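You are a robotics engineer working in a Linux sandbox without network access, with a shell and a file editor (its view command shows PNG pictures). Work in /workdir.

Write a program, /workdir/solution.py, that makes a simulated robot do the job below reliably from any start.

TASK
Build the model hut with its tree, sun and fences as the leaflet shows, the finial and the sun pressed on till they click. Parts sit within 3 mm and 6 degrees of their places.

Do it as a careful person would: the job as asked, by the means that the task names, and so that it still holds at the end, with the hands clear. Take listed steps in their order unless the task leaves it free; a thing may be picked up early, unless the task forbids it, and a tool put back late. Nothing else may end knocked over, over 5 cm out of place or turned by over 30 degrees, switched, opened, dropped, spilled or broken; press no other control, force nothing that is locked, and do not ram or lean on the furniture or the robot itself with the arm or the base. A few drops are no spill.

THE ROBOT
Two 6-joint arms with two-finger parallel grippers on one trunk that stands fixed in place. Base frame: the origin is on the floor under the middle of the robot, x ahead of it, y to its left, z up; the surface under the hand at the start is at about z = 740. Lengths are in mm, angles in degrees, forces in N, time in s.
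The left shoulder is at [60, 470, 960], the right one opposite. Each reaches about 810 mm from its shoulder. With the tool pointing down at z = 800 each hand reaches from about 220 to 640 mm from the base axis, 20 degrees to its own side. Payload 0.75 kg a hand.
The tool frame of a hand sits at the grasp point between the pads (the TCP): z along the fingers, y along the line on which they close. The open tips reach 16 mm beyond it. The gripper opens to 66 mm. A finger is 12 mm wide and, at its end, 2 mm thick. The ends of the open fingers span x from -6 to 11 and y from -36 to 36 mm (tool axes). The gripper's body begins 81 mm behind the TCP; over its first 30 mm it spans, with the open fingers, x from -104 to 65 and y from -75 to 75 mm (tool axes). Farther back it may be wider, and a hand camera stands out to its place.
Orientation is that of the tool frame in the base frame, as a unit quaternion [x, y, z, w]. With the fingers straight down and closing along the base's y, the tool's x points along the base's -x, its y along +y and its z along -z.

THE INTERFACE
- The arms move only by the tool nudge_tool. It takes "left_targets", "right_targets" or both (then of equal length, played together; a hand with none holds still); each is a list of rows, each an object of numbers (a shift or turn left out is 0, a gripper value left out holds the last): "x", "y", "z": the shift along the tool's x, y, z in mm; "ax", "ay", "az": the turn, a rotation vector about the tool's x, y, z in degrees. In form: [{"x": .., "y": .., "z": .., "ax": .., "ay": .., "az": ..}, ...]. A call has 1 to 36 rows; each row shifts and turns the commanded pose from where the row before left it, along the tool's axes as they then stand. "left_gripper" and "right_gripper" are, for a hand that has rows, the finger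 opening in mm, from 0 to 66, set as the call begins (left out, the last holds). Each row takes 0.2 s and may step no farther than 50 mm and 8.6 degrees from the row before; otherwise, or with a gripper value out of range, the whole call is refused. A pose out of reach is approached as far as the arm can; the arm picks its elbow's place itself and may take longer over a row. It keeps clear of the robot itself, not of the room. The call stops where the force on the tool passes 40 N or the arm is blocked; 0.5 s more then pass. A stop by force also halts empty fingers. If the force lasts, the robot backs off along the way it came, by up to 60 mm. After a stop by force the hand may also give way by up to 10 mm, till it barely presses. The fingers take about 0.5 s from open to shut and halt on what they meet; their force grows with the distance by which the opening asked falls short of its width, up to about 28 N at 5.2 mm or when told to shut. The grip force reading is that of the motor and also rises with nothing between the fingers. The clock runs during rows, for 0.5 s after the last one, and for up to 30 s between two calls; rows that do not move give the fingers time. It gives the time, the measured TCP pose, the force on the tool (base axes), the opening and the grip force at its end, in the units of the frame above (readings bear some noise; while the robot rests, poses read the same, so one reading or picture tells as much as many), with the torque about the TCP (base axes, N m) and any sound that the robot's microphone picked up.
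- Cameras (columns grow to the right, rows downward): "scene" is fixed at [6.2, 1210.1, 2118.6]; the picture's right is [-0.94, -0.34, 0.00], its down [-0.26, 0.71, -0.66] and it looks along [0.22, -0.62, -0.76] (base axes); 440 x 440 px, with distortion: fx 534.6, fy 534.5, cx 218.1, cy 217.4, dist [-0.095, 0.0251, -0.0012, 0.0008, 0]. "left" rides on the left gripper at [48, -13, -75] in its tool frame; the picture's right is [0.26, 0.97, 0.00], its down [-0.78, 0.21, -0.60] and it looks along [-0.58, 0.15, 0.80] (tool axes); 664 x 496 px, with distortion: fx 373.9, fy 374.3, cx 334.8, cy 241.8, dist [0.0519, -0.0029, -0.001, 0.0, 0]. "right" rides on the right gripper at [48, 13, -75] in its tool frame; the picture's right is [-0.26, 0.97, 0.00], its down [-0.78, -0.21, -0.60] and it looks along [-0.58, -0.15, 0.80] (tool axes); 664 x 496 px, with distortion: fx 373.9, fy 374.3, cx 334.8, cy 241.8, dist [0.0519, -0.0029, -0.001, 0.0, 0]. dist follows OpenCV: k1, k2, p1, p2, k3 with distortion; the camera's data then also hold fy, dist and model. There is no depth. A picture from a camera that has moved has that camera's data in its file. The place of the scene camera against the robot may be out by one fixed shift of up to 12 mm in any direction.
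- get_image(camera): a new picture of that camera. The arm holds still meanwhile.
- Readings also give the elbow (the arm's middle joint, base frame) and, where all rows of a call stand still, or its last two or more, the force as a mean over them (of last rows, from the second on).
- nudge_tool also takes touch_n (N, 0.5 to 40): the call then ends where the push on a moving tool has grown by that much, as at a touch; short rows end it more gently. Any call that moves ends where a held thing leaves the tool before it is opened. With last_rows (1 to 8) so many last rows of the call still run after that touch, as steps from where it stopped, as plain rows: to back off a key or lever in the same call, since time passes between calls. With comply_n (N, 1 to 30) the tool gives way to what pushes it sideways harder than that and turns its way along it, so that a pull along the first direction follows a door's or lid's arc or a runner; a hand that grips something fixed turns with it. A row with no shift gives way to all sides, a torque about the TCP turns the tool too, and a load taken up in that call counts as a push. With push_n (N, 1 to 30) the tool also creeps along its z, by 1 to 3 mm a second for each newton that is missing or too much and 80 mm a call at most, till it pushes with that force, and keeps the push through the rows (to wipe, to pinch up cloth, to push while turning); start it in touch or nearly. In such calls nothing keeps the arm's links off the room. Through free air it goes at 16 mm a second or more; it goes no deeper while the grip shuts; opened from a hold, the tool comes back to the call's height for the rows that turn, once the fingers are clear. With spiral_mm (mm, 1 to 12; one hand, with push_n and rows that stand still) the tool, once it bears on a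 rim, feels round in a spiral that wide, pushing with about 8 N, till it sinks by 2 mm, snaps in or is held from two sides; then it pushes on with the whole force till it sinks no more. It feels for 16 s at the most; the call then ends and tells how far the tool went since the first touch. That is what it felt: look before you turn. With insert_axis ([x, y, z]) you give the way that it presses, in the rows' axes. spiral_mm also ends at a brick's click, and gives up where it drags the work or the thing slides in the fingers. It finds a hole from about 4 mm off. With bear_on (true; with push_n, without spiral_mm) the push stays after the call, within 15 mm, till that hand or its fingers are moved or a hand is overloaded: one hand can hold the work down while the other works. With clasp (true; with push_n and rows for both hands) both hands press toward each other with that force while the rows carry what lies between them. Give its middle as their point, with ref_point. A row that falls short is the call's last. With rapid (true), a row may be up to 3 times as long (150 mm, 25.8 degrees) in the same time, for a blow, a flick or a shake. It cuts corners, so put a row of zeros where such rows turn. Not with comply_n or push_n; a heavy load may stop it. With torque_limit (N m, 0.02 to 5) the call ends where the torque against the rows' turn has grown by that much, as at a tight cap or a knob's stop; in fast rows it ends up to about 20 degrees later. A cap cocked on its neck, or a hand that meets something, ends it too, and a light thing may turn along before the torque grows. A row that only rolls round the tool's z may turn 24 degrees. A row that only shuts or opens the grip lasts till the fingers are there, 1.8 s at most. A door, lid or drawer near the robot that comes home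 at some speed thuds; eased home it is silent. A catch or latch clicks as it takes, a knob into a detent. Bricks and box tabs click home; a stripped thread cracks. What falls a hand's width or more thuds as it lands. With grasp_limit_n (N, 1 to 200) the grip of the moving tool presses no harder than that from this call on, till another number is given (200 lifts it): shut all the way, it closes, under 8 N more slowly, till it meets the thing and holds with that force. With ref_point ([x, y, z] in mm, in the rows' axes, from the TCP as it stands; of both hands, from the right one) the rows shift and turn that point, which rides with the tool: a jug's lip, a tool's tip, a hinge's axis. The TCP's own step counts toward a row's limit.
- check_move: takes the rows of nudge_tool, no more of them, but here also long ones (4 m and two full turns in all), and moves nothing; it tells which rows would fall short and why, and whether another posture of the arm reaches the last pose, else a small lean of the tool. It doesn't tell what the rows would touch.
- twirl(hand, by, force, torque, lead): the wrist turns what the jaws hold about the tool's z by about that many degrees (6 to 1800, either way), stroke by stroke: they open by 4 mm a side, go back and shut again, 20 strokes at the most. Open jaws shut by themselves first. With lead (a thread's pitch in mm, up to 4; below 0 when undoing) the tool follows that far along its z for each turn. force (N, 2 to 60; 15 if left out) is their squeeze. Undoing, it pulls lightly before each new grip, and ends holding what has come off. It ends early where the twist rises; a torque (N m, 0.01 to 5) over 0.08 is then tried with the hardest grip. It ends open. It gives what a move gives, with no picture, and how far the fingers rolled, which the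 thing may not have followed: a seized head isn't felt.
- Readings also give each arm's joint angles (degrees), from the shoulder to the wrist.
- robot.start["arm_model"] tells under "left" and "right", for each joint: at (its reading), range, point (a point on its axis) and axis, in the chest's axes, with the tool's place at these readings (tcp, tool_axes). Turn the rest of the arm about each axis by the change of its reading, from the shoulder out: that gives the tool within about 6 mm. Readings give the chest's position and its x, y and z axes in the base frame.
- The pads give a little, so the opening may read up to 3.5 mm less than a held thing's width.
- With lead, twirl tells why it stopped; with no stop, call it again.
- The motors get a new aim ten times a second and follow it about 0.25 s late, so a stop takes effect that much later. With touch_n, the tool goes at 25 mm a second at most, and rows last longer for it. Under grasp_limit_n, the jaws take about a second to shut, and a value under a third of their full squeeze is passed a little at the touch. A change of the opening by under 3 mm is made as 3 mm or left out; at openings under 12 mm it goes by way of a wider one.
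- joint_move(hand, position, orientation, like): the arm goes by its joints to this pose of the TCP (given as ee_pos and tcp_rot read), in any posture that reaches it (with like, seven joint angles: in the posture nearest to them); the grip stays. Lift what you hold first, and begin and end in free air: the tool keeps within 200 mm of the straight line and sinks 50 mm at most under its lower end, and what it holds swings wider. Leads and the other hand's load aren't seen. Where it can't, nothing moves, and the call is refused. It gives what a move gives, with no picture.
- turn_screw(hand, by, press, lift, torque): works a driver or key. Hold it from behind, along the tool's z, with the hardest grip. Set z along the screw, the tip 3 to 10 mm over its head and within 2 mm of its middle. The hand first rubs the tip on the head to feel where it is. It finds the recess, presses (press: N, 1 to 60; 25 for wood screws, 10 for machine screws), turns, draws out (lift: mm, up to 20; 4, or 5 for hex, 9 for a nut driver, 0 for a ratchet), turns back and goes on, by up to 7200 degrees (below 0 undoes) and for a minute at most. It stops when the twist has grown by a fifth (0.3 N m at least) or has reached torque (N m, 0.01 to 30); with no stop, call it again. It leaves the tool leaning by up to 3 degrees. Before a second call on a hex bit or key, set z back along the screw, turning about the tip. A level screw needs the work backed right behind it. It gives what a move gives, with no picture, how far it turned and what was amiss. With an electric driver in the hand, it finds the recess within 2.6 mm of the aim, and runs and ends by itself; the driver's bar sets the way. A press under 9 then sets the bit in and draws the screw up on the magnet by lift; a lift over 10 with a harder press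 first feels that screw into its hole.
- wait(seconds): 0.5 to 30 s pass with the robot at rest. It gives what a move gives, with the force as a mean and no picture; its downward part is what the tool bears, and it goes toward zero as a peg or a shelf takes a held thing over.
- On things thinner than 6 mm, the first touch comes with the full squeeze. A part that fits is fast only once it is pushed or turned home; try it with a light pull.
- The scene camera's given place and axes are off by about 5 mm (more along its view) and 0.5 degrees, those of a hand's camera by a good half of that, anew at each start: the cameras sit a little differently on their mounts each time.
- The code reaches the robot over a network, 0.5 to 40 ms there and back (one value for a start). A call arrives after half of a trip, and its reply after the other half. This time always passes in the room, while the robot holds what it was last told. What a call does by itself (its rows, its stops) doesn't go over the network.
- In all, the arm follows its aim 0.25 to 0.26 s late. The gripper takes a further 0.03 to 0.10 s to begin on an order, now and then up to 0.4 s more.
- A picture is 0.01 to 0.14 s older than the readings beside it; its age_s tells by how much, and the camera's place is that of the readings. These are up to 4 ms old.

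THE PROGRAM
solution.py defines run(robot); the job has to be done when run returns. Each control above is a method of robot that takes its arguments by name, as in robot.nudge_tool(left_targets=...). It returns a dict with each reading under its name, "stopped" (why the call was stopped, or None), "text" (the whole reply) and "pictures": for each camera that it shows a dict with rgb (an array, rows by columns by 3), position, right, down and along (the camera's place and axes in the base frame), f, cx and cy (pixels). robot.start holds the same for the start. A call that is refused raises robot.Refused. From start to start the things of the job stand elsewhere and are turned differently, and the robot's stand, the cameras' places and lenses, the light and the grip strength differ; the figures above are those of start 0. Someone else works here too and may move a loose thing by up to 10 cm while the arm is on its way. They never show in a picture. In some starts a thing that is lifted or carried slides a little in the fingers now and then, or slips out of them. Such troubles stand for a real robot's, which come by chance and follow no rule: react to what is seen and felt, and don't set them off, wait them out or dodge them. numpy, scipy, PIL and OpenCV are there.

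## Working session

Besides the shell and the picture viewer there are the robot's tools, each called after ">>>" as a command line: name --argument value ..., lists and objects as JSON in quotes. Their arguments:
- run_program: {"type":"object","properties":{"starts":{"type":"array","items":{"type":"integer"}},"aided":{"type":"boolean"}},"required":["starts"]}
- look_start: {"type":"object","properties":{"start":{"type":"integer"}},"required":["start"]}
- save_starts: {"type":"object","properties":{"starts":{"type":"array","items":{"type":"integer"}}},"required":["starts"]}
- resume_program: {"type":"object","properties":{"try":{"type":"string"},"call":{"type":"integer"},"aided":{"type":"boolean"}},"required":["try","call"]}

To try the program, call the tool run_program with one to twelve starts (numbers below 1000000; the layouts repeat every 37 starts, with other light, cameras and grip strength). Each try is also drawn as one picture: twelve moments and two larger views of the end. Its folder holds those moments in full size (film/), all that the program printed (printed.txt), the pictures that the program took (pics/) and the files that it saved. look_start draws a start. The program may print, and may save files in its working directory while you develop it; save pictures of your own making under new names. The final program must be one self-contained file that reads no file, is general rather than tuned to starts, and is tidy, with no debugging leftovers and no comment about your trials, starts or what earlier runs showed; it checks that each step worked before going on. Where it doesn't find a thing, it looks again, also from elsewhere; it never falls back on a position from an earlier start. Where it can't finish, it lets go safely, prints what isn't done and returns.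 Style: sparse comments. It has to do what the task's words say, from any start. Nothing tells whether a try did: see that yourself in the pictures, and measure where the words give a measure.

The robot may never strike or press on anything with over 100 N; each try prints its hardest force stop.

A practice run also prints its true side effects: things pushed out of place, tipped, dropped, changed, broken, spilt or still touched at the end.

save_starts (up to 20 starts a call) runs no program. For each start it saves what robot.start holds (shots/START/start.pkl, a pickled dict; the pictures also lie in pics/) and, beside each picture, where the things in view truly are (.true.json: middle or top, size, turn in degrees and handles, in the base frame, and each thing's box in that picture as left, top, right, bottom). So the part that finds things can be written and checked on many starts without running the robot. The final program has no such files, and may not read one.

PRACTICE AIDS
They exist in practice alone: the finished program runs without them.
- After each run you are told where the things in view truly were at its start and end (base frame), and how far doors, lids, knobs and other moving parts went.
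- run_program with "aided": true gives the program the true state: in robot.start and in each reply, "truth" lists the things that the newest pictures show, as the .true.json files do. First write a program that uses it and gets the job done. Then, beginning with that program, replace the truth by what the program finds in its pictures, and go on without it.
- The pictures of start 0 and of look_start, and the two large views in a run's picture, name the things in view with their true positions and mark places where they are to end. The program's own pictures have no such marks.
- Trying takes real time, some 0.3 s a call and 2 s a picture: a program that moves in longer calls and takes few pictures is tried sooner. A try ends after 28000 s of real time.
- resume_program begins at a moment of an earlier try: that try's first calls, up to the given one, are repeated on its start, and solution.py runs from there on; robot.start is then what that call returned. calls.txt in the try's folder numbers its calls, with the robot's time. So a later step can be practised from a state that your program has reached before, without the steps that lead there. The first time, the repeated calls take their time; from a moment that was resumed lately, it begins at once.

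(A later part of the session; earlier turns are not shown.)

```bash
cd /workdir; cat src/h_mate.py; awk '$1>=455 && $1<=540' runs/030_start25/log.txt | grep -v '   pic' | cut -c1-220
```

```text
# ---------------------------------------------------------------- putting parts in

# The way in: share of the tilt, the leading corner's distance from the seat's wall, and its height over the mouth.
HOVER, READY = (1, 1.8, 22), (1, 1.8, 2)
ENTRY = np.array([READY, (1, 1.8, -4), (1, -1.8, -4.5), (1, -1.8, -5), (0, -1.3, -7)])
ENTRY_ROWS = (5, 5, 1, 9)


class Entry:
    """The poses of a part on its way into a seat, tipped so that one corner goes first and finds the seat's wall."""

    def __init__(self, seat, spin, bearing, scale=1.0, aside=(0, 0)):
        self.seat, self.spin, self.aside = seat, spin, np.r_[aside, 0]
        way = rz(bearing)[:2, 0]
        self.way = np.sign(way) if seat.kind.turns else way
        self.tilt = scale * seat.tilt

    def pose(self, goal, share, inward, height):
        corner = np.r_[self.way * self.seat.half, self.seat.kind.shape.points[:, 2].min()]
        shift = np.r_[self.way * (self.tilt > 0) * (inward if self.seat.over_peg else -inward), self.seat.depth + height]
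        x, y = share * self.way * self.tilt
        return goal @ frame(corner + shift + self.aside, rot((-y, x, 0))) @ frame(-corner) @ self.spin


def astride(part, R):
    """The tool pose that sets the two fingertips astride a part's top."""
    top = carry(part.pose(), (0, 0, part.shape.points[:, 2].max() - 1.8))
    return frame(top - R @ (3.5 - np.clip(16 * R[2, 0], -4.5, 4.5), 0, FINGER_TIP), R)


class Fitter(Handler):
    """Puts held parts into their seats."""

    def entries(self, arm, seat, spin):
        """The ways in that the hand has room for, the easiest first."""
        part, goal, options = arm.held, self.world.seat_pose(seat), []
        obstacles = Obstacles(self.world, arm, [part], alone=True)
        for scale in (1, 0.5, 0):
            for bearing in range(45, 405, 90 if seat.kind.turns else 45) if scale and seat.tilt.any() else (45,):
                entry = Entry(seat, spin, bearing, scale)
                tools = [entry.pose(goal, *stage) @ inv(part.T) for stage in (HOVER, ENTRY[3], (0, 0, 3 - seat.depth))]
                if all(arm.joints(T) is not None for T in tools):
                    room = min(obstacles.gap(moved(T, hand_balls(arm.gap)), 8) for T in tools)
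                    if room > 0.5:
                        options.append((min(30, max(strain(arm, T) for T in tools[:2])) + 3 / room + 4 * (1 - scale), entry))
        if not options:
            raise Trouble('no room for the hand')
        options.sort(key=lambda o: o[0])
        return [entry for cost, entry in options if cost < options[0][0] + 1.8]

    def post_observer(self, arm, part, seat, tools):
        """Brings the other hand's camera to where it sees the part and its seat from the side."""
        goal = self.world.seat_pose(seat)
        target = carry(goal, (0, 0, seat.depth + 10))
        own = unit(carry(arm.pose(), arm.mount[:3, 3]) - target)
        facing = goal[:3, 1] * (part.kind.turns == 2)

        def wish(way):
            square = abs(way @ facing)
            return 3 * (way @ own) ** 2 + 4 * (way[2] - 0.45) ** 2 + 6 * max(0, square - 0.8, facing.any() * 0.4 - square)

        reserved = [arm.balls(arm.joints(T))[::3] + (0, 0, 0, 15) for T in tools if arm.joints(T) is not None]
        for distance in (170, 220, 280):
            q = viewpoint(self.world, arm.other, target, distance + 0.4 * part.shape.radius, wish, [part, *self.world.carriers(seat)], reserved)
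            if self.reaches(arm.other, q):
                break

    def height(self, part, seat):
        return carry(inv(self.world.seat_pose(seat)), part.pose()[:3, 3])[2]

    def enter(self, arm, seat, entry):
        """One try at the seat; tells whether the part went down."""
        part, goal = arm.held, self.world.seat_pose(seat)

        def tool(*stage):
            return entry.pose(goal, *stage) @ inv(part.T)

        self.settle(arm, tool(1, 1.8, 5), 0.6, 2)
        self.settle(arm, tool(*READY), 0.5 if entry.tilt.all() else 0.25, 5)
        stages = np.vstack([np.linspace(a, b, n + 1)[1:] for (a, b), n in zip(itertools.pairwise(ENTRY), ENTRY_ROWS)])
        self.checked(arm, arm.trace([tool(*stage) for stage in (stages if entry.tilt.any() else stages[:ENTRY_ROWS[0]])], lead=0, rest=1))
        self.sink(arm, seat, entry.spin)
        return self.height(part, seat) < (6 if seat.clicks else 3)

    def sink(self, arm, seat, spin):
        """Slides the held part down its seat; where it sticks, looks how it sits and wriggles it."""
        part, grooved, aim, force = arm.held, len(seat.on) == 2, np.inf, 0

        def tool(height):
            mouth = self.world.seat_pose(seat)
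            bottom = self.lawn.pose() @ seat.T if grooved else mouth
            return raised(blend(bottom, mouth, np.clip(height / seat.depth, 0, 1)), height) @ spin @ inv(part.T)

        for _ in range(18):
            height = self.height(part, seat)
            if height > max(1.2, aim + 3) or grooved and height > seat.depth - 12:
                self.see_held(arm, [self.picture(arm.other)], seat)
                height = self.height(part, seat)
            force = force + 5 if height > aim + 2.6 else 0
            if height < 1.2 or force > 10 or force and height > seat.depth - (6 if grooved else 1.5):
                break
            if force:
                aim, lead = height - 4, arm.lead_for(-force * UP)
                self.checked(arm, arm.trace([frame(step) @ tool(height - 1) for step in level(circle(1.5, n=6), 0)], lead=lead, rest=1))
                arm.ease(lead)
            else:
                aim = max(height - (5 if height > seat.depth - 8 else 11), -1.5)
                self.checked(arm, arm.trace([tool(h) for h in np.linspace(height, aim, 6)[1:]], lead=0, rest=1))

    def mate(self, arm, seat, grasp):
        part, world = arm.held, self.world
        for attempt in range(10):
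            entries = self.entries(arm, seat, grasp.end)
            entry, goal = entries[attempt % len(entries)], world.seat_pose(seat)
            tools = [entry.pose(goal, *stage) @ inv(part.T) for stage in (HOVER, READY, (0, 0, -seat.depth))]
            if attempt:
                self.checked(arm, arm.line(raised(arm.pose(), seat.depth + 12 - self.height(part, seat)), step=6))
                self.settle(arm, tools[0], 2, 1)
            else:
                self.travel(arm, arm.joints(tools[0]))
                self.post_observer(arm, part, seat, tools + [other.pose(goal, *HOVER) @ inv(part.T) for other in entries[1:]])
            if self.see_held(arm, [self.picture(arm.other)], seat) < 0.4:
                raise Trouble('the %s does not sit in the fingers as it should' % part.kind.name)
            entry.aside = np.r_[(attempt >= 2) * 0.35 * math.sqrt(attempt) * rz(137.5 * attempt + 175)[:2, 0], 0]
            if self.enter(arm, seat, entry):
                break
        else:
            raise Trouble('the %s does not go in' % part.kind.name)
        place = world.seat_pose(seat) @ grasp.end
        world.put(part, raised(place, seat.clicks), SETTLED, self.lawn)
        self.let_go(arm, grasp.open_end, clear_height(part.shape, place, arm.pose()))
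        part.sure = self.gauge(arm, part, seat) >= part.kind.seen
        if not self.adopt(seat):
            raise Trouble('the %s does not sit right' % part.kind.name)

    def gauge(self, arm, part, seat):
        pictures = [self.picture(arm.other), self.picture(arm)]
        return self.refit(pictures, part, 0.5 * SETTLED + seat.clicks * np.array([0.6, 0.6, 1, 0, 0, 0]), None, seat)

    def adopt(self, seat):
        """Counts a seat as filled if a part is known to sit in it."""
        world = self.world
        for part in world.loose():
            if part.kind is seat.kind and part.sure and seat not in world.filled and part.misfit(world.seat_pose(seat)) < 1 + seat.clicks:
                world.filled[seat] = part
                if part.parent is not self.lawn:
                    world.put(part, part.pose(), SETTLED, self.lawn)
        return seat in world.filled

    def press_pose(self, part, opening):
        """The arm and the tool pose for pressing a part, as near to upright as may be."""
        options = []
        for arm in self.arms:
            obstacles = Obstacles(self.world, arm, [part], alone=True)
            for yaw, lean in itertools.product(range(-90, 91, 30), range(-60, 61, 5)):
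                T = astride(part, rz(heading(part.middle() - arm.shoulder) + yaw) @ ry(lean) @ DOWN)
                cost = strain(arm, raised(T, 22)) + (lean / 12) ** 2 + abs(yaw) / 90
                if cost < np.inf and obstacles.gap(moved(raised(T, -5), hand_balls(opening))) > 2:
                    options.append((cost, arm, T))
        if not options:
            raise Trouble('no way to press the %s' % part.kind.name)
        return min(options, key=lambda o: o[0])[1:]

    def press(self, arm, T, firmness):
        """Pushes straight down from T, harder and harder, and steers against any drift to the side."""
        self.settle(arm, raised(T, 7))
        self.checked(arm, arm.line(T, step=2, lead=0))
        sideways = np.zeros(3)
        for force in range(6, 70, 4):
            lead = arm.lead_for(sideways - force * UP)
            done = arm.trace([T] * 2, lead=lead, rest=2)
            miss = (T - arm.pose())[:3, 3]
            sideways += miss * (1, 1, 0)
            if not done or arm.reply[arm.side + '_force'][2] > firmness or norm(miss) > 8:
                break
        arm.follow([arm.q], lead=lead / 2)
        for _ in range(2):
            if arm.line(raised(T, 22), step=5, rest=1):
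                break

    def lock(self, seat):
        """Presses a part till it is seen to have snapped down."""
        part = self.world.filled[seat]
        opening = 0.6 * part.kind.holds[0][2] - 8.5
        for firmness in (24, 28, 32):
            arm, T = self.press_pose(part, opening)
            self.travel(arm, arm.joints(raised(T, 22)), opening)
            self.post_observer(arm, part, seat, [T])
            self.gauge(arm, part, seat)
            before = self.height(part, seat)
            self.press(arm, astride(part, T[:3, :3]), firmness)
            if self.gauge(arm, part, seat) < part.kind.seen:
                raise Trouble('the %s is gone from its seat' % part.kind.name)
            if self.height(part, seat) < max(0.3, min(before - 0.6, 1)):
                return True
        return False

    def measure(self, seat):
        part = self.world.filled[seat]
        place = carry(self.lawn.pose(), seat.T[:3, 3] * (1, 1, 0.7) + 20 * UP)
        pictures = self.views(self.nearest_arm(place), place, 260, 2, [part, *self.world.neighbours(seat)])
        if pictures and self.refit(pictures, part, 0.5 * SETTLED, None, seat) < part.kind.seen:
            raise Trouble('the %s is gone from its seat' % part.kind.name)

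    def shove(self, arm, T):
        """Brings the gripping tool to T against friction."""
        force = -1.5 * UP
        for _ in range(9):
            lead = arm.lead_for(force)
            self.checked(arm, arm.line(T, step=1.5, lead=lead, rest=1))
            miss = (T - arm.pose())[:3, 3] * (1, 1, 0)
            if norm(miss) < 0.7:
                break
            force = force + 0.35 * min(norm(miss), 3) * unit(miss)
        arm.ease(lead)

    def lean(self, seat):
        """The turn about its foot that would stand the stack at a seat upright, or None if it is nearly so."""
        foot = self.lawn.pose() @ frame((*seat.T[:2, 3], -6))
        middles = carry(inv(foot), [self.world.filled[other].middle() for other in self.world.stack(seat)])
        mean = middles[:, 2] @ middles / middles[:, 2].sum()
        return foot @ turn(swing(mean, UP)) @ inv(foot) if norm(middles[:, :2]).max() > 1.7 and norm(mean[:2]) > 1.2 else None

    def straighten(self, seat):
        """Measures the stack at a seat; if it leans, grips its top and stands it upright."""
        world = self.world
        seats = world.stack(seat)
        top = world.filled[seats[-1]]
        for attempt in range(4):
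            self.measure(seats[-1])
            upright = self.lean(seat)
            grasp = attempt < 3 and upright is not None and plan_move(world, top, top.pose(), top.pose())
            if not grasp:
                return
            arm, hold = grasp.arm, self.close_on(top, grasp)
            self.shove(arm, upright @ top.pose() @ inv(hold))
            for part in map(world.filled.get, seats):
                world.put(part, upright @ part.pose(), 2 * SETTLED, self.lawn)
            self.let_go(arm, grasp.open_start, clear_height(top.shape, top.pose(), arm.pose()))
 455  830  held 22.9 [-0.24  0.12 -0.65  0.61 -0.47 -0.13]
 459  841  sight 0.98 hold [ -9.95  -0.1  -19.37] rel [-0.67 -0.78 31.58  2.1  -0.73  0.01] seat [-0.07  1.28  0.96] pic 119
 460  842     at [-0.04  1.96 14.2   0.8  -0.12  0.  ] err [-0.04  1.96 -6.5 ] F [12.5, 19.5, 1.4]
 461  843     at [-0.53  1.47 18.96  0.2  -0.09  0.  ] err [-0.53  1.47 -1.74] F [0.8, 1.5, -3.5]
 462  844     at [-0.14  0.24 16.5  -0.08  0.02  0.  ] err [-0.14  0.24 -1.2 ] F [4.7, 7.4, 3.7]
 463  845     at [-0.29  1.22 15.97  0.19  0.08  0.  ] err [-0.29  1.22 -1.73] F [-4.9, -8.2, -1.1]
 464  845     at [-0.23  1.01 18.85  0.2  -0.14 -0.  ] err [-0.23  1.01  1.15] F [-9.7, -14.9, -2.5]
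 465  846     at [-0.67 -0.35 18.77 -0.09  0.14 -0.  ] err [-0.67 -0.35  1.07] F [4.1, 5.2, 3.4]
 466  847     at [ 0.88 -0.09 18.1  -0.   -0.03 -0.  ] err [ 0.88 -0.09  0.4 ] F [4.3, 6.6, 1.5]
 467  848     at [-1.02 -0.42 17.37 -0.16  0.23 -0.  ] err [-1.02 -0.42  5.67] F [2.4, 3.2, 3.4]
 468  849     at [-0.5   0.48 15.04  0.15  0.13  0.  ] err [-0.5   0.48  2.66] F [-1.6, -2.6, 2.0]
 468  849  ENTER fin False [0.71 0.71] [0 0] [-0.5   0.48 15.04  0.15  0.13  0.  ]
 472  853  sight 0.96 hold [-10.07  -0.1  -19.13] rel [ 0.98  1.   36.72  0.32 -0.08  0.  ] seat [0.13 1.8  0.92] pic 121
 473  855     at [-0.38  1.84 15.59  0.03  0.    0.  ] err [-0.38  1.84 -5.11] F [9.6, 14.6, 4.8]
 474  855     at [-0.73  0.65 27.4  -0.22  0.05  0.  ] err [-0.73  0.65  6.7 ] F [-10.8, -16.6, -3.1]
 475  856     at [ 0.66 -0.55 20.91 -0.36  0.17  0.  ] err [ 0.66 -0.55  3.21] F [2.5, 4.2, 3.0]
 476  857     at [-0.33  0.31 19.39 -0.01  0.11 -0.  ] err [-0.33  0.31  1.69] F [-10.3, -16.2, -3.6]
 477  858     at [-0.58 -0.13 17.39 -0.01  0.11 -0.  ] err [-0.58 -0.13 -0.31] F [-3.2, -3.9, 1.5]
 478  858     at [ 0.34  0.7  17.97  0.29 -0.13  0.  ] err [0.34 0.7  0.27] F [2.5, 2.1, 0.1]
 479  859     at [ 0.18 -0.27 18.62 -0.07 -0.2  -0.  ] err [ 0.18 -0.27  0.92] F [4.5, 5.6, -2.2]
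 480  860     at [-1.65 -2.08 17.52 -0.61  0.57 -0.  ] err [-1.65 -2.08  5.82] F [0.7, 0.5, 0.8]
 481  863     at [-0.63 -2.97 15.64 -0.61  0.13  0.  ] err [-0.63 -2.97  3.12] F [3.5, 4.6, 7.3]
 483  865  sight 0.93 hold [ -9.87  -0.11 -19.27] rel [ 0.26 -1.86 15.39 -0.93  0.15  0.  ] seat [-0.18  1.31  0.88] pic 123
 483  865  ENTER fin False [0.71 0.71] [0 0] [ 0.26 -1.86 15.39 -0.93  0.15  0.  ]
 487  871  sight 0.97 hold [ -9.99  -0.1  -19.12] rel [ 0.15 -0.75 37.89  0.23 -0.09  0.  ] seat [-0.2   1.47  0.93] pic 125
 488  872     at [-0.21  0.62 18.07 -0.02  0.07 -0.  ] err [-0.21  0.13 -2.63] F [11.0, 18.0, 0.6]
 489  873     at [-0.63  0.58 23.63  0.1   0.07  0.  ] err [-0.63  0.09  2.93] F [-5.4, -9.5, -3.2]
 490  874     at [ 0.73 -0.43 20.5  -0.22 -0.08  0.  ] err [ 0.73 -0.93  2.8 ] F [9.6, 15.8, 2.7]
 491  874     at [-0.8   0.62 16.84 -0.13  0.21 -0.  ] err [-0.8   0.13 -0.86] F [7.2, 11.1, 1.9]
 492  875     at [ 0.96 -0.1  17.09  0.11 -0.24 -0.  ] err [ 0.96 -0.59 -0.61] F [-10.5, -15.9, -2.4]
 493  876     at [-0.58  0.16 16.97  0.01 -0.08 -0.  ] err [-0.58 -0.34 -0.73] F [7.6, 10.6, -0.8]
 494  877     at [-0.49  1.21 15.05 -0.04  0.19 -0.  ] err [-0.49  0.71 -2.65] F [11.8, 16.9, 0.8]
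 495  879     at [-0.06 -0.03 13.77 -0.35  0.24 -0.  ] err [-0.06 -0.52  2.07] F [1.8, 2.6, 2.2]
 496  883     at [ 0.61  0.48  6.46 -0.06  0.03  0.  ] err [ 0.61  0.48 -2.32] F [3.8, 5.6, 3.3]
 497  886     at [ 0.18 -0.73  0.9  -0.61  0.23  0.  ] err [ 0.18 -0.73  2.4 ] F [2.7, 5.6, 8.7]
 497  886  ENTER fin True [0.71 0.71] [0 0] [ 0.18 -0.73  0.9  -0.61  0.23  0.  ]
 501  890 GAUGE finial 0.95 [ 0.55  0.55  1.32 -0.14 -0.23  0.  ] misfit 1.01 pic 127
 501  890    CHECKPOINT lock11 call 501
 506  908 GAUGE finial 0.98 [ 0.85  0.33  1.49 -0.11 -0.35 -0.  ] misfit 1.05 pic 129
 506  908  PRESS left lean 0 24
 510  914     lead [0.   0.72 0.46 0.02 0.05 0.  ] err [ 0.71 -0.29 -0.67] F [-0.54, 0.1, 0.42] [-3.6, 3.5, -3.0] 5.2
 511  916     lead [-0.07  1.2   0.8  -0.01  0.28 -0.  ] err [ 0.41  0.62 -1.66] F [12.44, -12.29, 9.31] [11.8, -12.0, 9.5] 5.5
 512  917     lead [-0.22  1.67  1.1  -0.1   0.26 -0.  ] err [ 0.21  0.52 -1.75] F [10.36, -9.45, 9.77] [11.1, -9.5, 10.2] 5.5
 513  919     lead [-0.33  2.15  1.4  -0.16  0.21 -0.  ] err [-0.48  0.32 -1.76] F [6.19, -4.3, 10.45] [4.7, -3.2, 9.2] 5.5
 514  921     lead [-0.3   2.62  1.68 -0.12  0.06 -0.  ] err [-0.58  0.53 -1.97] F [4.96, -2.94, 12.48] [2.5, -1.8, 11.7] 5.5
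 515  923     lead [-0.29  3.1   1.95 -0.11 -0.13 -0.  ] err [-0.57  0.43 -2.15] F [6.29, -5.22, 16.63] [6.2, -5.3, 18.4] 5.9
 516  924     lead [-0.26  3.57  2.22 -0.08 -0.34 -0.  ] err [-0.58  0.53 -2.26] F [-0.96, 1.78, 14.85] [-2.2, 2.1, 14.6] 5.9
 517  926     lead [-0.25  4.04  2.49 -0.05 -0.55  0.  ] err [-0.38  0.43 -2.46] F [4.47, -3.48, 21.21] [4.9, -4.9, 23.3] 5.9
 518  928     lead [-0.25  4.52  2.76 -0.04 -0.7   0.  ] err [-0.57  0.53 -2.55] F [-7.9, 9.26, 17.44] [-8.0, 8.9, 17.1] 5.9
 519  930     lead [-0.24  4.99  3.03 -0.03 -0.93  0.  ] err [-0.37  0.33 -2.75] F [-8.62, 9.42, 21.12] [-7.7, 7.8, 21.6] 5.9
 520  931 REPLY stopped in row 3 (left hand): the force on the tool passed its limit at 40 N (the readings are from after the stop); the commanded pose is now the measured one ["left joints allow a turn about the tool's 
 520  931     lead [-0.23  5.47  3.31 -0.   -1.08  0.  ] err [ 0.31  0.42 -1.97] F [4.63, -3.85, 35.98] [-7.5, 8.1, -0.7] 6.3
 521  933 REPLY stopped in row 1 (left hand): the held thing left the tool; the commanded pose is now the measured one ["left joints allow a turn about the tool's z of: [170.0, -170.0]", 'stops so far: 1, the hardest at 
 524  936 GAUGE finial 0.94 [ 1.08 -0.1   0.43  0.01 -0.38 -0.  ] misfit 0.78 pic 131
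 524  936 LOCK True
 529  946 MEASURE finial [0.54 0.84] [0.91 1.21] [0.7  1.26] [1.52 1.14] pic 133
 537  957  SHOVE left [ 1.85  1.56 -0.78]
 538  958     lead [ 0.    0.18  0.13  0.    0.09 -0.  ] err [-1.41  0.13  0.27] F None [-8.9, 7.6, -0.5] 22.9
 539  960     lead [ 0.07  0.17  0.1   0.05 -0.02  0.  ] err [0.08 0.03 0.18] F None [-10.2, 9.2, -0.1] 22.9
```

```bash
cd /workdir; cat src/d_vision.py
```

```text
# ---------------------------------------------------------------- pictures

# Hue from and to, saturation from and to, brightness from and to (the table being 1).
COLOURS = {'lawn': [(75, 113, 0.28, 1, 0.15, 9)], 'leaf': [(110, 160, 0.22, 1, 0.15, 9)], 'red': [(-12, 19, 0.22, 1, 0.4, 9)],
           'brown': [(8, 29, 0.27, 0.9, 0.17, 1.6)], 'olive': [(0, 68, 0.25, 0.9, 0.15, 1.3)], 'orange': [(14, 34, 0.52, 1, 0.7, 9), (8, 32, 0.72, 1, 0.2, 9)],
           'wood': [(26, 60, 0.24, 0.58, 0.6, 9)], 'yellow': [(34, 66, 0.53, 1, 0.3, 9), (49, 66, 0.33, 1, 1.3, 9)],
           'blue': [(170, 222, 0.11, 0.7, 0.3, 9)], 'white': [(-60, 300, 0, 0.17, 1.15, 9)], 'pale': [(-60, 300, 0, 0.24, 0.6, 9)],
           'cream': [(15, 75, 0.07, 0.33, 0.8, 9), (-60, 300, 0, 0.1, 1.3, 9)],
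           'ivory': [(10, 80, 0.05, 0.5, 0.35, 9)], 'green': [(70, 165, 0.15, 1, 0.08, 9)],
           'black': [(-60, 300, 0, 0.4, 0, 0.62)]}
# Shade and the lawn's glow shift the colour of a part.
TINTED = {'brown': 'olive', 'white': 'pale', 'cream': 'ivory', 'leaf': 'green'}


class Picture:
    def __init__(self, arm, data):
        self.arm, self.rgb, self.gap = arm, data['rgb'], arm.gap
        self.q = solve(arm.shoulder, camera_pose(data) @ inv(arm.mount))
        self.smooth = cv2.GaussianBlur(self.rgb.astype(np.float32), (0, 0), 0.6)
        self.focal = np.array([data['f'], data.get('fy', data['f'])])
        self.centre = np.array([data['cx'], data['cy']])
        self.distortion = np.array(data.get('dist', [0] * 5), float)
        self.size = np.array(self.rgb.shape[1::-1])
        self.hsv, self.masks = None, {}

    def pose(self):
        return self.arm.pose(self.q) @ self.arm.eye()

    def pixels(self, P):
        z = np.maximum(P[:, 2], 1)
        x, y = P[:, 0] / z, P[:, 1] / z
        r2 = np.minimum(x * x + y * y, 2.5)
        k1, k2, p1, p2, _ = self.distortion
        k = 1 + r2 * (k1 + k2 * r2)
        return np.c_[x * k + 2 * p1 * x * y + p2 * (r2 + 2 * x * x),
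                     y * k + p1 * (r2 + 2 * y * y) + 2 * p2 * x * y] * self.focal + self.centre

    def project(self, P):
        return self.pixels(carry(inv(self.pose()), P))

    def inside(self, uv, margin=4):
        return ((uv > margin) & (uv < self.size - 1 - margin)).all(1)

    def ground(self, uv, z):
        K = np.array([[self.focal[0], 0, self.centre[0]], [0, self.focal[1], self.centre[1]], [0, 0, 1]])
        flat = cv2.undistortPoints(np.asarray(uv, float).reshape(-1, 1, 2), K, self.distortion).reshape(-1, 2)
        T = self.pose()
        rays = level(flat, 1) @ T[:3, :3].T
        return T[:3, 3] + rays * ((z - T[2, 3]) / np.minimum(rays[:, 2], -1e-3))[:, None]

    def table_colour(self):
        uv = np.mgrid[4:self.size[0]:8, 4:self.size[1]:8].reshape(2, -1).T
        P, rgb = self.ground(uv, TABLE), self.smooth[uv[:, 1], uv[:, 0]]
        top = rgb.max(1)
        plain = (P[:, 0] > 320) & (P[:, 0] < 950) & (np.abs(P[:, 1]) < 680) & (top > 72) & (top < 225) & (np.ptp(rgb, axis=1) < 0.2 * top)
        return rgb[plain]

    def mask(self, colour):
        if self.hsv is None:
            table = self.table_colour()
            grey = np.median(table[:, 1]) if len(table) > 150 else 130
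            self.hsv = cv2.cvtColor(cv2.GaussianBlur(self.smooth, (0, 0), 0.6)
                                    / self.arm.balance / np.float32(np.clip(grey, 100, 190)), cv2.COLOR_RGB2HSV)
            self.hsv[..., 0] = (self.hsv[..., 0] + 60) % 360 - 60
        if colour not in self.masks:
            self.masks[colour] = np.max([cv2.inRange(self.hsv, box[::2].copy(), box[1::2].copy()) for box in np.array(COLOURS[colour], float)], 0) // 255
            if colour == 'cream':  # It differs from the trays only by being paler than what is round it.
                saturation = self.hsv[..., 1]
                around = cv2.medianBlur(np.uint8(255 * np.where(self.hsv[..., 0] < 22, 0, saturation).clip(0, 1)), 101) / 255
                self.masks[colour] &= saturation < np.maximum(around - 0.04, 0.22)
        return self.masks[colour]

    def outlines(self, shape, T):
        """The convex outline of each block of a shape, in pixels."""
        T = inv(self.pose()) @ T
        blocks = [carry(T, P) for P in shape.corners]
        return [cv2.convexHull(self.pixels(P[P[:, 2] > 10]).astype(np.float32))[:, 0] for P in blocks if (P[:, 2] > 10).sum() > 2]

    def fingers(self):
        eye = inv(self.arm.eye())
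        return [(FINGERS[side], eye @ frame((0, side * self.gap / 2, 0))) for side in (-1, 1)]

    def profiles(self, image, uv, normal, offsets):
        along = np.c_[-normal[:, 1], normal[:, 0]]
        return sum(cv2.remap(image, ((uv + k * along)[:, None] + offsets[None, :, None] * normal[:, None]).astype(np.float32),
                             None, cv2.INTER_CUBIC, borderMode=cv2.BORDER_REPLICATE) for k in (-1, 0, 1)) / 3

    def sharp_edges(self, marks, reach):
        """For each mark, how far along its normal the nearest strong edge lies (nan for none)."""
        offsets = np.arange(-reach - 1, reach + 1.01, 0.5)
        colour = self.profiles(self.smooth, marks.uv, marks.normal, offsets)
        change = colour[:, 2:] - colour[:, :-2]
        strength = np.where((marks.kind == RIM)[:, None] & (change.sum(2) > 0), 0, norm(change))
        offsets, middle = offsets[1:-1], strength[:, 1:-1]
        peak = (middle >= strength[:, :-2]) & (middle > strength[:, 2:]) & (middle > 5)
        score = np.where(peak, middle ** 0.7 * np.exp(-0.5 * (offsets[1:-1] / (0.7 * reach)) ** 2), 0)
        k, i = score.argmax(1) + 1, np.arange(len(score))
        a, b, c = strength[i, k - 1], strength[i, k], strength[i, k + 1]
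        return np.where(score.max(1) > 0, offsets[k] + 0.25 * (a - c) / np.minimum(a - 2 * b + c, -1e-6), np.nan)

    def colour_edges(self, marks, colour, reach):
        """The same for the place where the colour ends, which can be told from much farther off."""
        offsets = np.arange(-int(reach) - 3.5, int(reach) + 4)
        total = np.cumsum(self.profiles(self.mask(colour).astype(np.float32), marks.uv, marks.normal, offsets), 1)
        drop = (2 * total[:, 3:-3] - total[:, :-6] - total[:, 6:]) / 3
        offsets = offsets[3:-3] + 0.5
        score = np.where(drop > 0.55, drop * np.exp(-0.5 * (offsets / (0.8 * reach)) ** 2), 0)
        return np.where((score.max(1) > 0) & marks.outline & marks.painted, offsets[score.argmax(1)], np.nan)

    def colour_shift(self, marks, colour, reach):
        """The same by the one shift of all marks that best puts the colour inside them."""
        used = marks.outline & marks.painted
        if used.sum() < 8:
            return np.full(marks.count, np.nan)
        uv, normal = (v[used][::1 + used.sum() // 120] for v in (marks.uv, marks.normal))
        depth = np.clip(0.07 * np.sqrt(np.abs(np.linalg.eigvalsh(np.cov(uv.T))[0])), 1.5, 7)
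        soft = cv2.GaussianBlur(self.mask(colour).astype(np.float32), (0, 0), depth * 0.7)
        steps = np.linspace(-reach, reach, 2 * int(reach / max(2, depth / 2)) + 1)
        shifts = np.array(list(itertools.product(steps, steps)))
        inner, outer = (cv2.remap(soft, ((uv + k * normal)[None] + shifts[:, None]).astype(np.float32), None, cv2.INTER_LINEAR,
                                  borderMode=cv2.BORDER_REPLICATE) for k in (-depth, depth))
        score = (inner - outer).mean(1) * np.exp(-0.3 * (norm(shifts) / reach) ** 2)
        return marks.normal @ shifts[score.argmax()] if score.max() > 0.1 else np.full(marks.count, np.nan)


class Marks:
    """Points along the edges of a shape that a picture should show; T takes the shape into the camera's frame."""

    def __init__(self, picture, shape, T, screens, floor=-np.inf, spacing=4):
        E = shape.edges
        to_eye = unit(inv(T)[:3, 3] - E[:, :3])
        f1, f2 = (to_eye * E[:, 6:9]).sum(1), (to_eye * E[:, 9:12]).sum(1)
        outline = ((f1 > 0) != (f2 > 0)) & (E[:, 12] != RIM)
        shown = np.where(E[:, 12] == RIM, f1 > 0.15, outline | ((E[:, 12] == CREASE) & (f1 > 0)))
        e = np.flatnonzero(shown & (E[:, :3] @ T[2, :3] + T[2, 3] > 15) & (E[:, 3:6] @ T[2, :3] + T[2, 3] > 15))
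        length = np.minimum(norm(picture.pixels(carry(T, E[e, :3])) - picture.pixels(carry(T, E[e, 3:6]))), 600) + 1e-9
        total = np.r_[0, np.cumsum(length)]
        at = np.arange(spacing / 2, total[-1], spacing)
        k = np.searchsorted(total, at) - 1
        share, e, length = (at - total[k]) / length[k], e[k], length[k]
        local = E[e, :3] + share[:, None] * (E[e, 3:6] - E[e, :3])
        both = E[e, 6:9] + E[e, 9:12]
        grazing = unit(np.cross(E[e, 3:6] - E[e, :3], inv(T)[:3, 3] - local))
        outward = np.where(outline[e, None], grazing * np.sign((grazing * both).sum(1, keepdims=True)), unit(both))
        rounding = shape.bevel * (E[e, 12:13] == CREASE)
        local = local + rounding * (outward - 2 * both / np.maximum((both * both).sum(1, keepdims=True), 0.5))
        P = carry(T, local)
        uv = picture.pixels(P)
        keep = picture.inside(uv) & (local[:, 2] > floor) & ((length < 12) | (np.minimum(share, 1 - share) * length > 1.5))
        for screen, S in screens:
            if keep.any():
                back = inv(S)
                keep[keep] = ~screen.hides(back[:3, 3], carry(back, P[keep]))
        e, P, self.local, self.uv = e[keep], P[keep], local[keep], uv[keep]
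        self.edge, self.share, self.scale = e, share[keep], picture.focal[0] / P[:, 2]
        self.kind, self.outline, self.painted = E[e, 12], outline[e], E[e, 13] > 0
        self.blur = np.where(self.outline | (self.kind == RIM), 0.08, 0.1 + 0.45 * shape.bevel) * self.scale
        gradient = np.stack([(picture.pixels(P + 0.01 * T[:3, k]) - self.uv) / 0.01 for k in range(3)], 2)
        along = unit(np.einsum('nij,nj->ni', gradient, E[e, 3:6] - E[e, :3]))
        normal = np.c_[along[:, 1], -along[:, 0]]
        outward = np.where((self.kind == RIM)[:, None], E[e, 9:12], E[e, 6:9] + E[e, 9:12])
        self.normal = normal * np.where(np.einsum('ni,nij,nj->n', normal, gradient, outward) < 0, -1, 1)[:, None]
        pull = np.einsum('ni,nij->nj', self.normal, gradient)
        self.rows = np.c_[pull, np.cross(self.local, pull) * DEG]
        self.count = len(e)
        self.alone = np.ones(len(e), bool)

    def support(self, picture, colour):
        """How well the picture bears the marks out, from 0 to 1."""
        hit = np.abs(picture.sharp_edges(self, 3)) < np.maximum(1, 0.25 * self.scale + self.blur)
        inner, outer = ((self.uv + k * self.normal).round().astype(int).T[::-1] for k in (-2.5, 2.5))
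        weight = np.where(self.outline | (self.kind == RIM), 1, 0.3) * np.where(self.alone, 1, 0.2)
        weight = weight * np.where(picture.mask('black')[tuple(outer)] & self.outline, 0.4, 1)
        paint = picture.mask(TINTED.get(colour, colour))[tuple(inner)][self.outline & self.painted]
        return np.average(hit, weights=weight) * (min(1, 0.3 + 1.4 * paint.mean()) if len(paint) > 8 else 1)


def single_out(all_marks):
    """Flags the marks that have another edge so near that the two could be mixed up."""
    uv, normal, outline = (np.concatenate([getattr(m, name) for m in all_marks]) for name in ('uv', 'normal', 'outline'))
    owner = np.concatenate([np.full(m.count, k) for k, m in enumerate(all_marks)])
    pairs = cKDTree(uv).query_pairs(3.6, output_type='ndarray')
    i, j = np.r_[pairs, pairs[:, ::-1]].T
    beside = np.abs(((uv[j] - uv[i]) * normal[i]).sum(1)) > 0.9
    alone = np.ones(len(uv), bool)
    alone[i[(owner[i] != owner[j]) | (beside & (outline[j] | ~outline[i]))]] = False
    for k, marks in enumerate(all_marks):
        marks.alone = alone[owner == k]


# ---------------------------------------------------------------- the world

FLAT = np.array([1, 1, 0, 0, 0, 1.0])
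MODEL_ERROR = np.diag(np.r_[[0.1] * 3, [0.06] * 3] ** 2)


class Body:
    def __init__(self, kind, at=None, parent=None, T=None):
        self.kind, self.shape, self.at, self.parent, self.T = kind, kind.shape, at, parent, T
        self.sure = False

    def pose(self):
        return self.T if self.parent is None else self.parent.pose() @ self.T

    def middle(self):
        return carry(self.pose(), self.shape.middle)

    def misfit(self, T):
        """How far the body is from a pose, as a share of the 3 mm and 6 degrees that are allowed."""
        off = inv(T) @ self.pose()
        turned_by = min(norm(rotvec((off @ spin)[:3, :3])) for spin in self.kind.spins) if self.kind.turns else angle(off[:3, 2], UP)
        return max(norm(carry(off, self.shape.middle) - self.shape.middle) / 3, turned_by / 6)

    def jacobian(self, size):
        J = np.zeros((6, size)) if self.parent is None else self.parent.jacobian(size)
        if self.at:
            J[:, self.at] += adjoint(self.pose())
        return J


class World:
    """A Kalman filter over the errors of both arms and the poses of all things, fed with edges from pictures."""

    def __init__(self, robot):
        n = len(ARM_SIGMA)
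        self.arms = [Arm(side, robot, slice(k * n, (k + 1) * n)) for k, side in enumerate(('left', 'right'))]
        self.arms[0].other, self.arms[1].other = self.arms[1], self.arms[0]
        kinds = [LAWN, TRAY, TRAY] + [entry[0] for entry in PACKING]
        self.bodies = [Body(kind, slice(2 * n + 6 * k, 2 * n + 6 * k + 6)) for k, kind in enumerate(kinds)]
        self.lawn, self.parts = self.bodies[0], self.bodies[3:]
        self.trays = {'left': self.bodies[1], 'right': self.bodies[2]}
        self.size = 2 * n + 6 * len(kinds)
        self.cov = np.diag(np.r_[ARM_SIGMA, ARM_SIGMA, np.zeros(6 * len(kinds))] ** 2)
        self.boards, self.leaflet, self.filled = self.bodies[:3], None, {}

    def known(self):
        return [b for b in self.bodies if b.T is not None]

    def loose(self):
        return [part for part in self.parts if part not in self.filled.values()]

    def carriers(self, seat):
        return [self.filled.get(SEATS[k]) for k in seat.on]

    def stack(self, seat):
        """The filled seats that lie one over another at a seat's place, from the bottom up."""
        return [other for other in SEATS if other in self.filled and norm((other.T - seat.T)[:2, 3]) < 1]

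    def neighbours(self, seat):
        return [part for other, part in self.filled.items() if other is not seat and norm((other.T - seat.T)[:2, 3]) < 95]

    def seat_pose(self, seat):
        """Where a seat is, going by the tops of the parts that carry it."""
        lawn = self.lawn.pose()
        if not seat.on:
            return lawn @ seat.T
        planned, found = [], []
        for k, carrier in zip(seat.on, self.carriers(seat)):
            top = (0, 0, carrier.shape.points[:, 2].max())
            planned.append(carry(SEATS[k].T, top))
            found.append(carry(inv(lawn) @ carrier.pose(), top))
        shift = np.mean(found, 0) - np.mean(planned, 0)
        yaw = wrap(heading(found[1] - found[0]) - heading(planned[1] - planned[0])) if len(seat.on) == 2 else 0
        return lawn @ frame(shift) @ seat.T @ turn(rz(yaw))

    def homes(self, part):
        """The free pockets and seats that could hold a part, each with the board that it belongs to."""
        homes = [(self.trays[tray].pose() @ frame(at, rz(yaw)), self.trays[tray]) for kind, tray, at, yaw in PACKING if kind is part.kind and at[2]]
        homes += [(self.seat_pose(seat), self.lawn) for seat in SEATS if seat.kind is part.kind and all(self.carriers(seat))]
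        return [(T, board) for T, board in homes if not any(b.sure and b is not part and b.kind is part.kind and b.misfit(T) < 2 for b in self.parts)]

    def put(self, body, T, sigma, parent=None, axes=None):
        """Sets a body's pose afresh; sigma is about its own axes, or about those of the frame axes."""
        body.parent, body.T = parent, T if parent is None else inv(parent.pose()) @ T
        self.cov[body.at, :] = self.cov[:, body.at] = 0
        self.loosen(body, sigma, axes)

    def loosen(self, body, sigma, axes=None, along=()):
        """Allows for an unknown shift of a body, which takes the bodies in along with it."""
        A, axes = np.zeros((self.size, 6)), body.pose() if axes is None else axes
        for b in (body, *along):
            A[b.at] = adjoint(inv(b.pose()) @ axes) * sigma
        self.cov += A @ A.T

    def respin(self, body, spin):
        """Turns a body's axes by a spin that leaves its looks the same."""
        body.T = body.T @ spin
        A = np.eye(self.size)
        A[body.at, body.at] = adjoint(inv(spin))
        self.cov = A @ self.cov @ A.T

    def spread(self, body, other=None):
        """Standard deviations of a body's pose in its own axes, against another body or arm."""
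        J = body.jacobian(self.size) - (0 if other is None else other.jacobian(self.size))
        J = adjoint(inv(body.pose())) @ J
        return np.sqrt(np.maximum(np.diag(J @ self.cov @ J.T), 0))

    def save(self):
        return [a.par.copy() for a in self.arms], [(b.parent, b.T) for b in self.bodies], self.cov.copy()

    def restore(self, saved, shift=None):
        for arm, par in zip(self.arms, saved[0]):
            arm.par = par + (0 if shift is None else shift[arm.at])
        for body, (parent, T) in zip(self.bodies, saved[1]):
            body.parent, body.T = parent, T if shift is None or T is None else T @ twist(shift[body.at])
        self.cov = saved[2].copy()

    def drift(self, arm, q):
        keep = math.exp(-norm(q - arm.seen_from) / 30)
        at = slice(arm.at.start + DRIFT.start, arm.at.start + DRIFT.stop)
        self.cov[at, :] *= keep
        self.cov[:, at] *= keep
        self.cov[at, at] += np.diag((1 - keep ** 2) * ARM_SIGMA[DRIFT] ** 2)
        arm.par[DRIFT] *= keep
        arm.seen_from = q

    def screens(self, picture, bodies):
        back = inv(picture.pose())
        shapes = [(b.shape, b.pose()) for b in self.known() if b.sure or b in self.boards or b in bodies]
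        return [(shape, back @ T) for shape, T in shapes + picture.arm.other.shapes()] + picture.fingers()

    def marks(self, picture, body, screens):
        T = inv(picture.pose()) @ body.pose()
        direction = unit(carry(T, body.shape.middle))
        half = math.asin(min(1, body.shape.radius / norm(carry(T, body.shape.middle)))) / DEG
        near = []
        for shape, S in screens:
            middle = carry(S, shape.middle)
            if norm(middle) < shape.radius or angle(middle, direction) < half + math.asin(shape.radius / norm(middle)) / DEG:
                near.append((shape, S))
        sunk = -body.T[2, 3] if body.parent in self.boards else 0
        return Marks(picture, body.shape, T, near if body.at else [], sunk + 3 if sunk > 5 else -np.inf)

    def sightings(self, picture, bodies):
        arm = picture.arm
        camera = arm.jacobian(self.size, picture.q)
        camera[:, arm.at.start + MOUNT.start:arm.at.start + MOUNT.stop] = adjoint(picture.pose())
        screens = self.screens(picture, bodies)
        found = [(body, self.marks(picture, body, screens)) for body in bodies]
        found = [(body, marks) for body, marks in found if marks.count >= 10]
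        if found:
            single_out([marks for _, marks in found])
        return [(body, marks, adjoint(inv(body.pose())) @ (body.jacobian(self.size) - camera)) for body, marks in found]

    def align(self, picture, bodies):
        saved, shift, gain = self.save(), np.zeros(self.size), np.eye(self.size)
        doubt = {}
        for body, marks, J in self.sightings(picture, bodies):
            doubt[body] = 3 * np.percentile(np.sqrt(np.abs((marks.rows @ (J @ self.cov @ J.T) * marks.rows).sum(1))), 80)
        widest = max(doubt.values(), default=0)
        for limit in (70, 20, 13, 9, 6, 4, 3, 2, 2):
            if not doubt or (widest < 9 if limit == 70 else limit > max(4, widest / 2)):
                continue
            terms = []
            for body, marks, J in self.sightings(picture, doubt):
                reach = max(2, min(limit, math.ceil(doubt[body])))
                if reach <= 4:
                    offset = np.where(marks.alone, picture.sharp_edges(marks, reach), np.nan)
                elif limit == 70:
                    offset, reach = picture.colour_shift(marks, body.shape.colour, reach), max(5, reach / 2)
                else:
                    offset = picture.colour_edges(marks, body.shape.colour, reach)
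                found = np.isfinite(offset)
                terms.append((marks.rows[found], offset[found] + marks.rows[found] @ (J @ shift), J, reach, marks.blur[found]))
            for scale in (1, 0.5, 0.25, 0.25):
                H, g = np.zeros((self.size, self.size)), np.zeros(self.size)
                for rows, offset, J, reach, blur in terms:
                    miss = (offset - rows @ (J @ shift)) / np.hypot(scale * reach, blur)
                    weight = 1 / (1 + miss ** 2) / (max(0.6, reach / 2.5) ** 2 + 4 * blur ** 2)
                    h = rows.T @ (rows * weight[:, None])
                    soften = np.linalg.inv(np.eye(6) + h @ MODEL_ERROR)
                    H += J.T @ soften @ h @ J
                    g += J.T @ soften @ rows.T @ (weight * offset)
                gain = np.eye(self.size) + saved[2] @ H
                shift = np.linalg.solve(gain, saved[2] @ g)
            self.restore(saved, shift)
        cov = np.linalg.solve(gain, saved[2])
        self.cov = (cov + cov.T) / 2
        return {body: marks.support(picture, body.shape.colour) for body, marks, _ in self.sightings(picture, doubt)}

    def update(self, picture, bodies):
        """Fits the bodies to the picture, leaving out those that it does not bear out; gives each one's support."""
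        self.drift(picture.arm, picture.q)
        self.drift(picture.arm.other, picture.arm.other.q)
        saved, bodies, support = self.save(), [b for b in bodies if b.T is not None], {}
        while bodies:
            result = self.align(picture, bodies)
            support.update(result)
            good = [b for b in result if result[b] >= b.kind.seen]
            if len(good) == len(result):
                break
            self.restore(saved)
            bodies = good
        return support

    def see_fingers(self, picture):
        arm = picture.arm
        now, arm.q = arm.q, picture.q
        fingers = [Body(Kind('finger', FINGERS[side], 1), None, arm, frame((0, side * picture.gap / 2, 0))) for side in (-1, 1)]
        saved = self.save()
        good = min(self.align(picture, fingers).values(), default=0) > 0.85
        if not good:
            self.restore(saved)
        arm.q = now
        return good

    def attempt(self, picture, body, T, sigma):
        """Tries a guess at a body's pose against a picture; gives the support and the state that goes with it."""
        saved = self.save()
        self.put(body, T, sigma)
        support = self.align(picture, [body]).get(body, 0)
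        result = self.save()
        self.restore(saved)
        return support, result

    def plan_view(self, pictures, z, colours):
        """Votes of the pictures over a 4 mm grid at height z: the sum of the weights of the colours seen there."""
        grid = np.mgrid[150:800:4, -800:800:4]
        P, votes, count = level(grid.reshape(2, -1).T, z), 0, 1e-3
        for picture in pictures:
            uv = picture.project(P).round().astype(int)
            inside = picture.inside(uv, 0)
            u, v = uv[inside].T
            vote, seen = np.zeros((2, len(P)))
            seen[inside] = 1 - picture.mask('black')[v, u]
            vote[inside] = sum(weight * picture.mask(colour)[v, u].astype(float) for colour, weight in colours.items()) - 1
            votes, count = votes + vote * seen, count + seen
        return (votes / count).reshape(grid.shape[1:]).astype(np.float32), grid

    def best_place(self, pictures, box, z, colours, yaws, side, open_behind=False):
        """Where the box holds the most votes and has the fewest round it."""
        votes, grid = self.plan_view(pictures, z, colours)
        patch = np.mgrid[-248:249:4, -248:249:4].transpose(1, 2, 0)
        best = (-np.inf,)
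        for yaw in yaws:
            local = patch @ rz(yaw)[:2, :2]
            outside = np.maximum(box[:2] - local, local - box[2:]).max(2)
            border = (outside < 24) & ((local[..., 0] < box[2]) | (not open_behind))
            template = np.where(outside < 0, 1, np.where(border, -1, 0)).astype(np.float32)
            score = cv2.filter2D(votes, -1, template, borderType=cv2.BORDER_CONSTANT) - 1e4 * (grid[1] * side < 0)
            at = np.unravel_index(score.argmax(), score.shape)
            best = max(best, (score[at], grid[0][at], grid[1][at], yaw))
        return frame((best[1], best[2], z), rz(best[3]))

    def find_board(self, board, pictures):
        if board is self.lawn:
            search = TABLE + 26, {'lawn': 2}, range(0, 180, 5), 0
        else:
            search = TABLE + 18, {'wood': 2, 'yellow': 1.2, 'red': 1.2, 'leaf': 1.2, 'brown': 0.6}, range(-30, 31, 3), pictures[0].arm.sign
        half = board.shape.points.max(0)[:2]
        place = self.best_place(pictures, np.r_[-half, half], *search)
        guesses = [place, place @ turn(rz(180))] if board is self.lawn else [place]
        doubt = 8 + 3 * self.spread(Body(board.kind, None, pictures[0].arm, EYE))[3:].max()
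        results = [self.attempt(picture, board, T, FLAT * (doubt, doubt, 0, 0, 0, 4)) for T in guesses for picture in pictures
                   if picture.inside(picture.project(T[None, :3, 3]), 20).all() and (board.T is None or T[:3, 0] @ board.T[:3, 0] > 0)]
        support, state = max(results, key=lambda r: r[0], default=(0, None))
        if support >= board.kind.seen:
            self.restore(state)

    def find_leaflet(self, pictures):
        self.leaflet = LEAFLET, self.best_place(pictures, np.array([0, -216, 24, 216]), TABLE, {'white': 2}, range(-20, 21, 2), 0, True)
```

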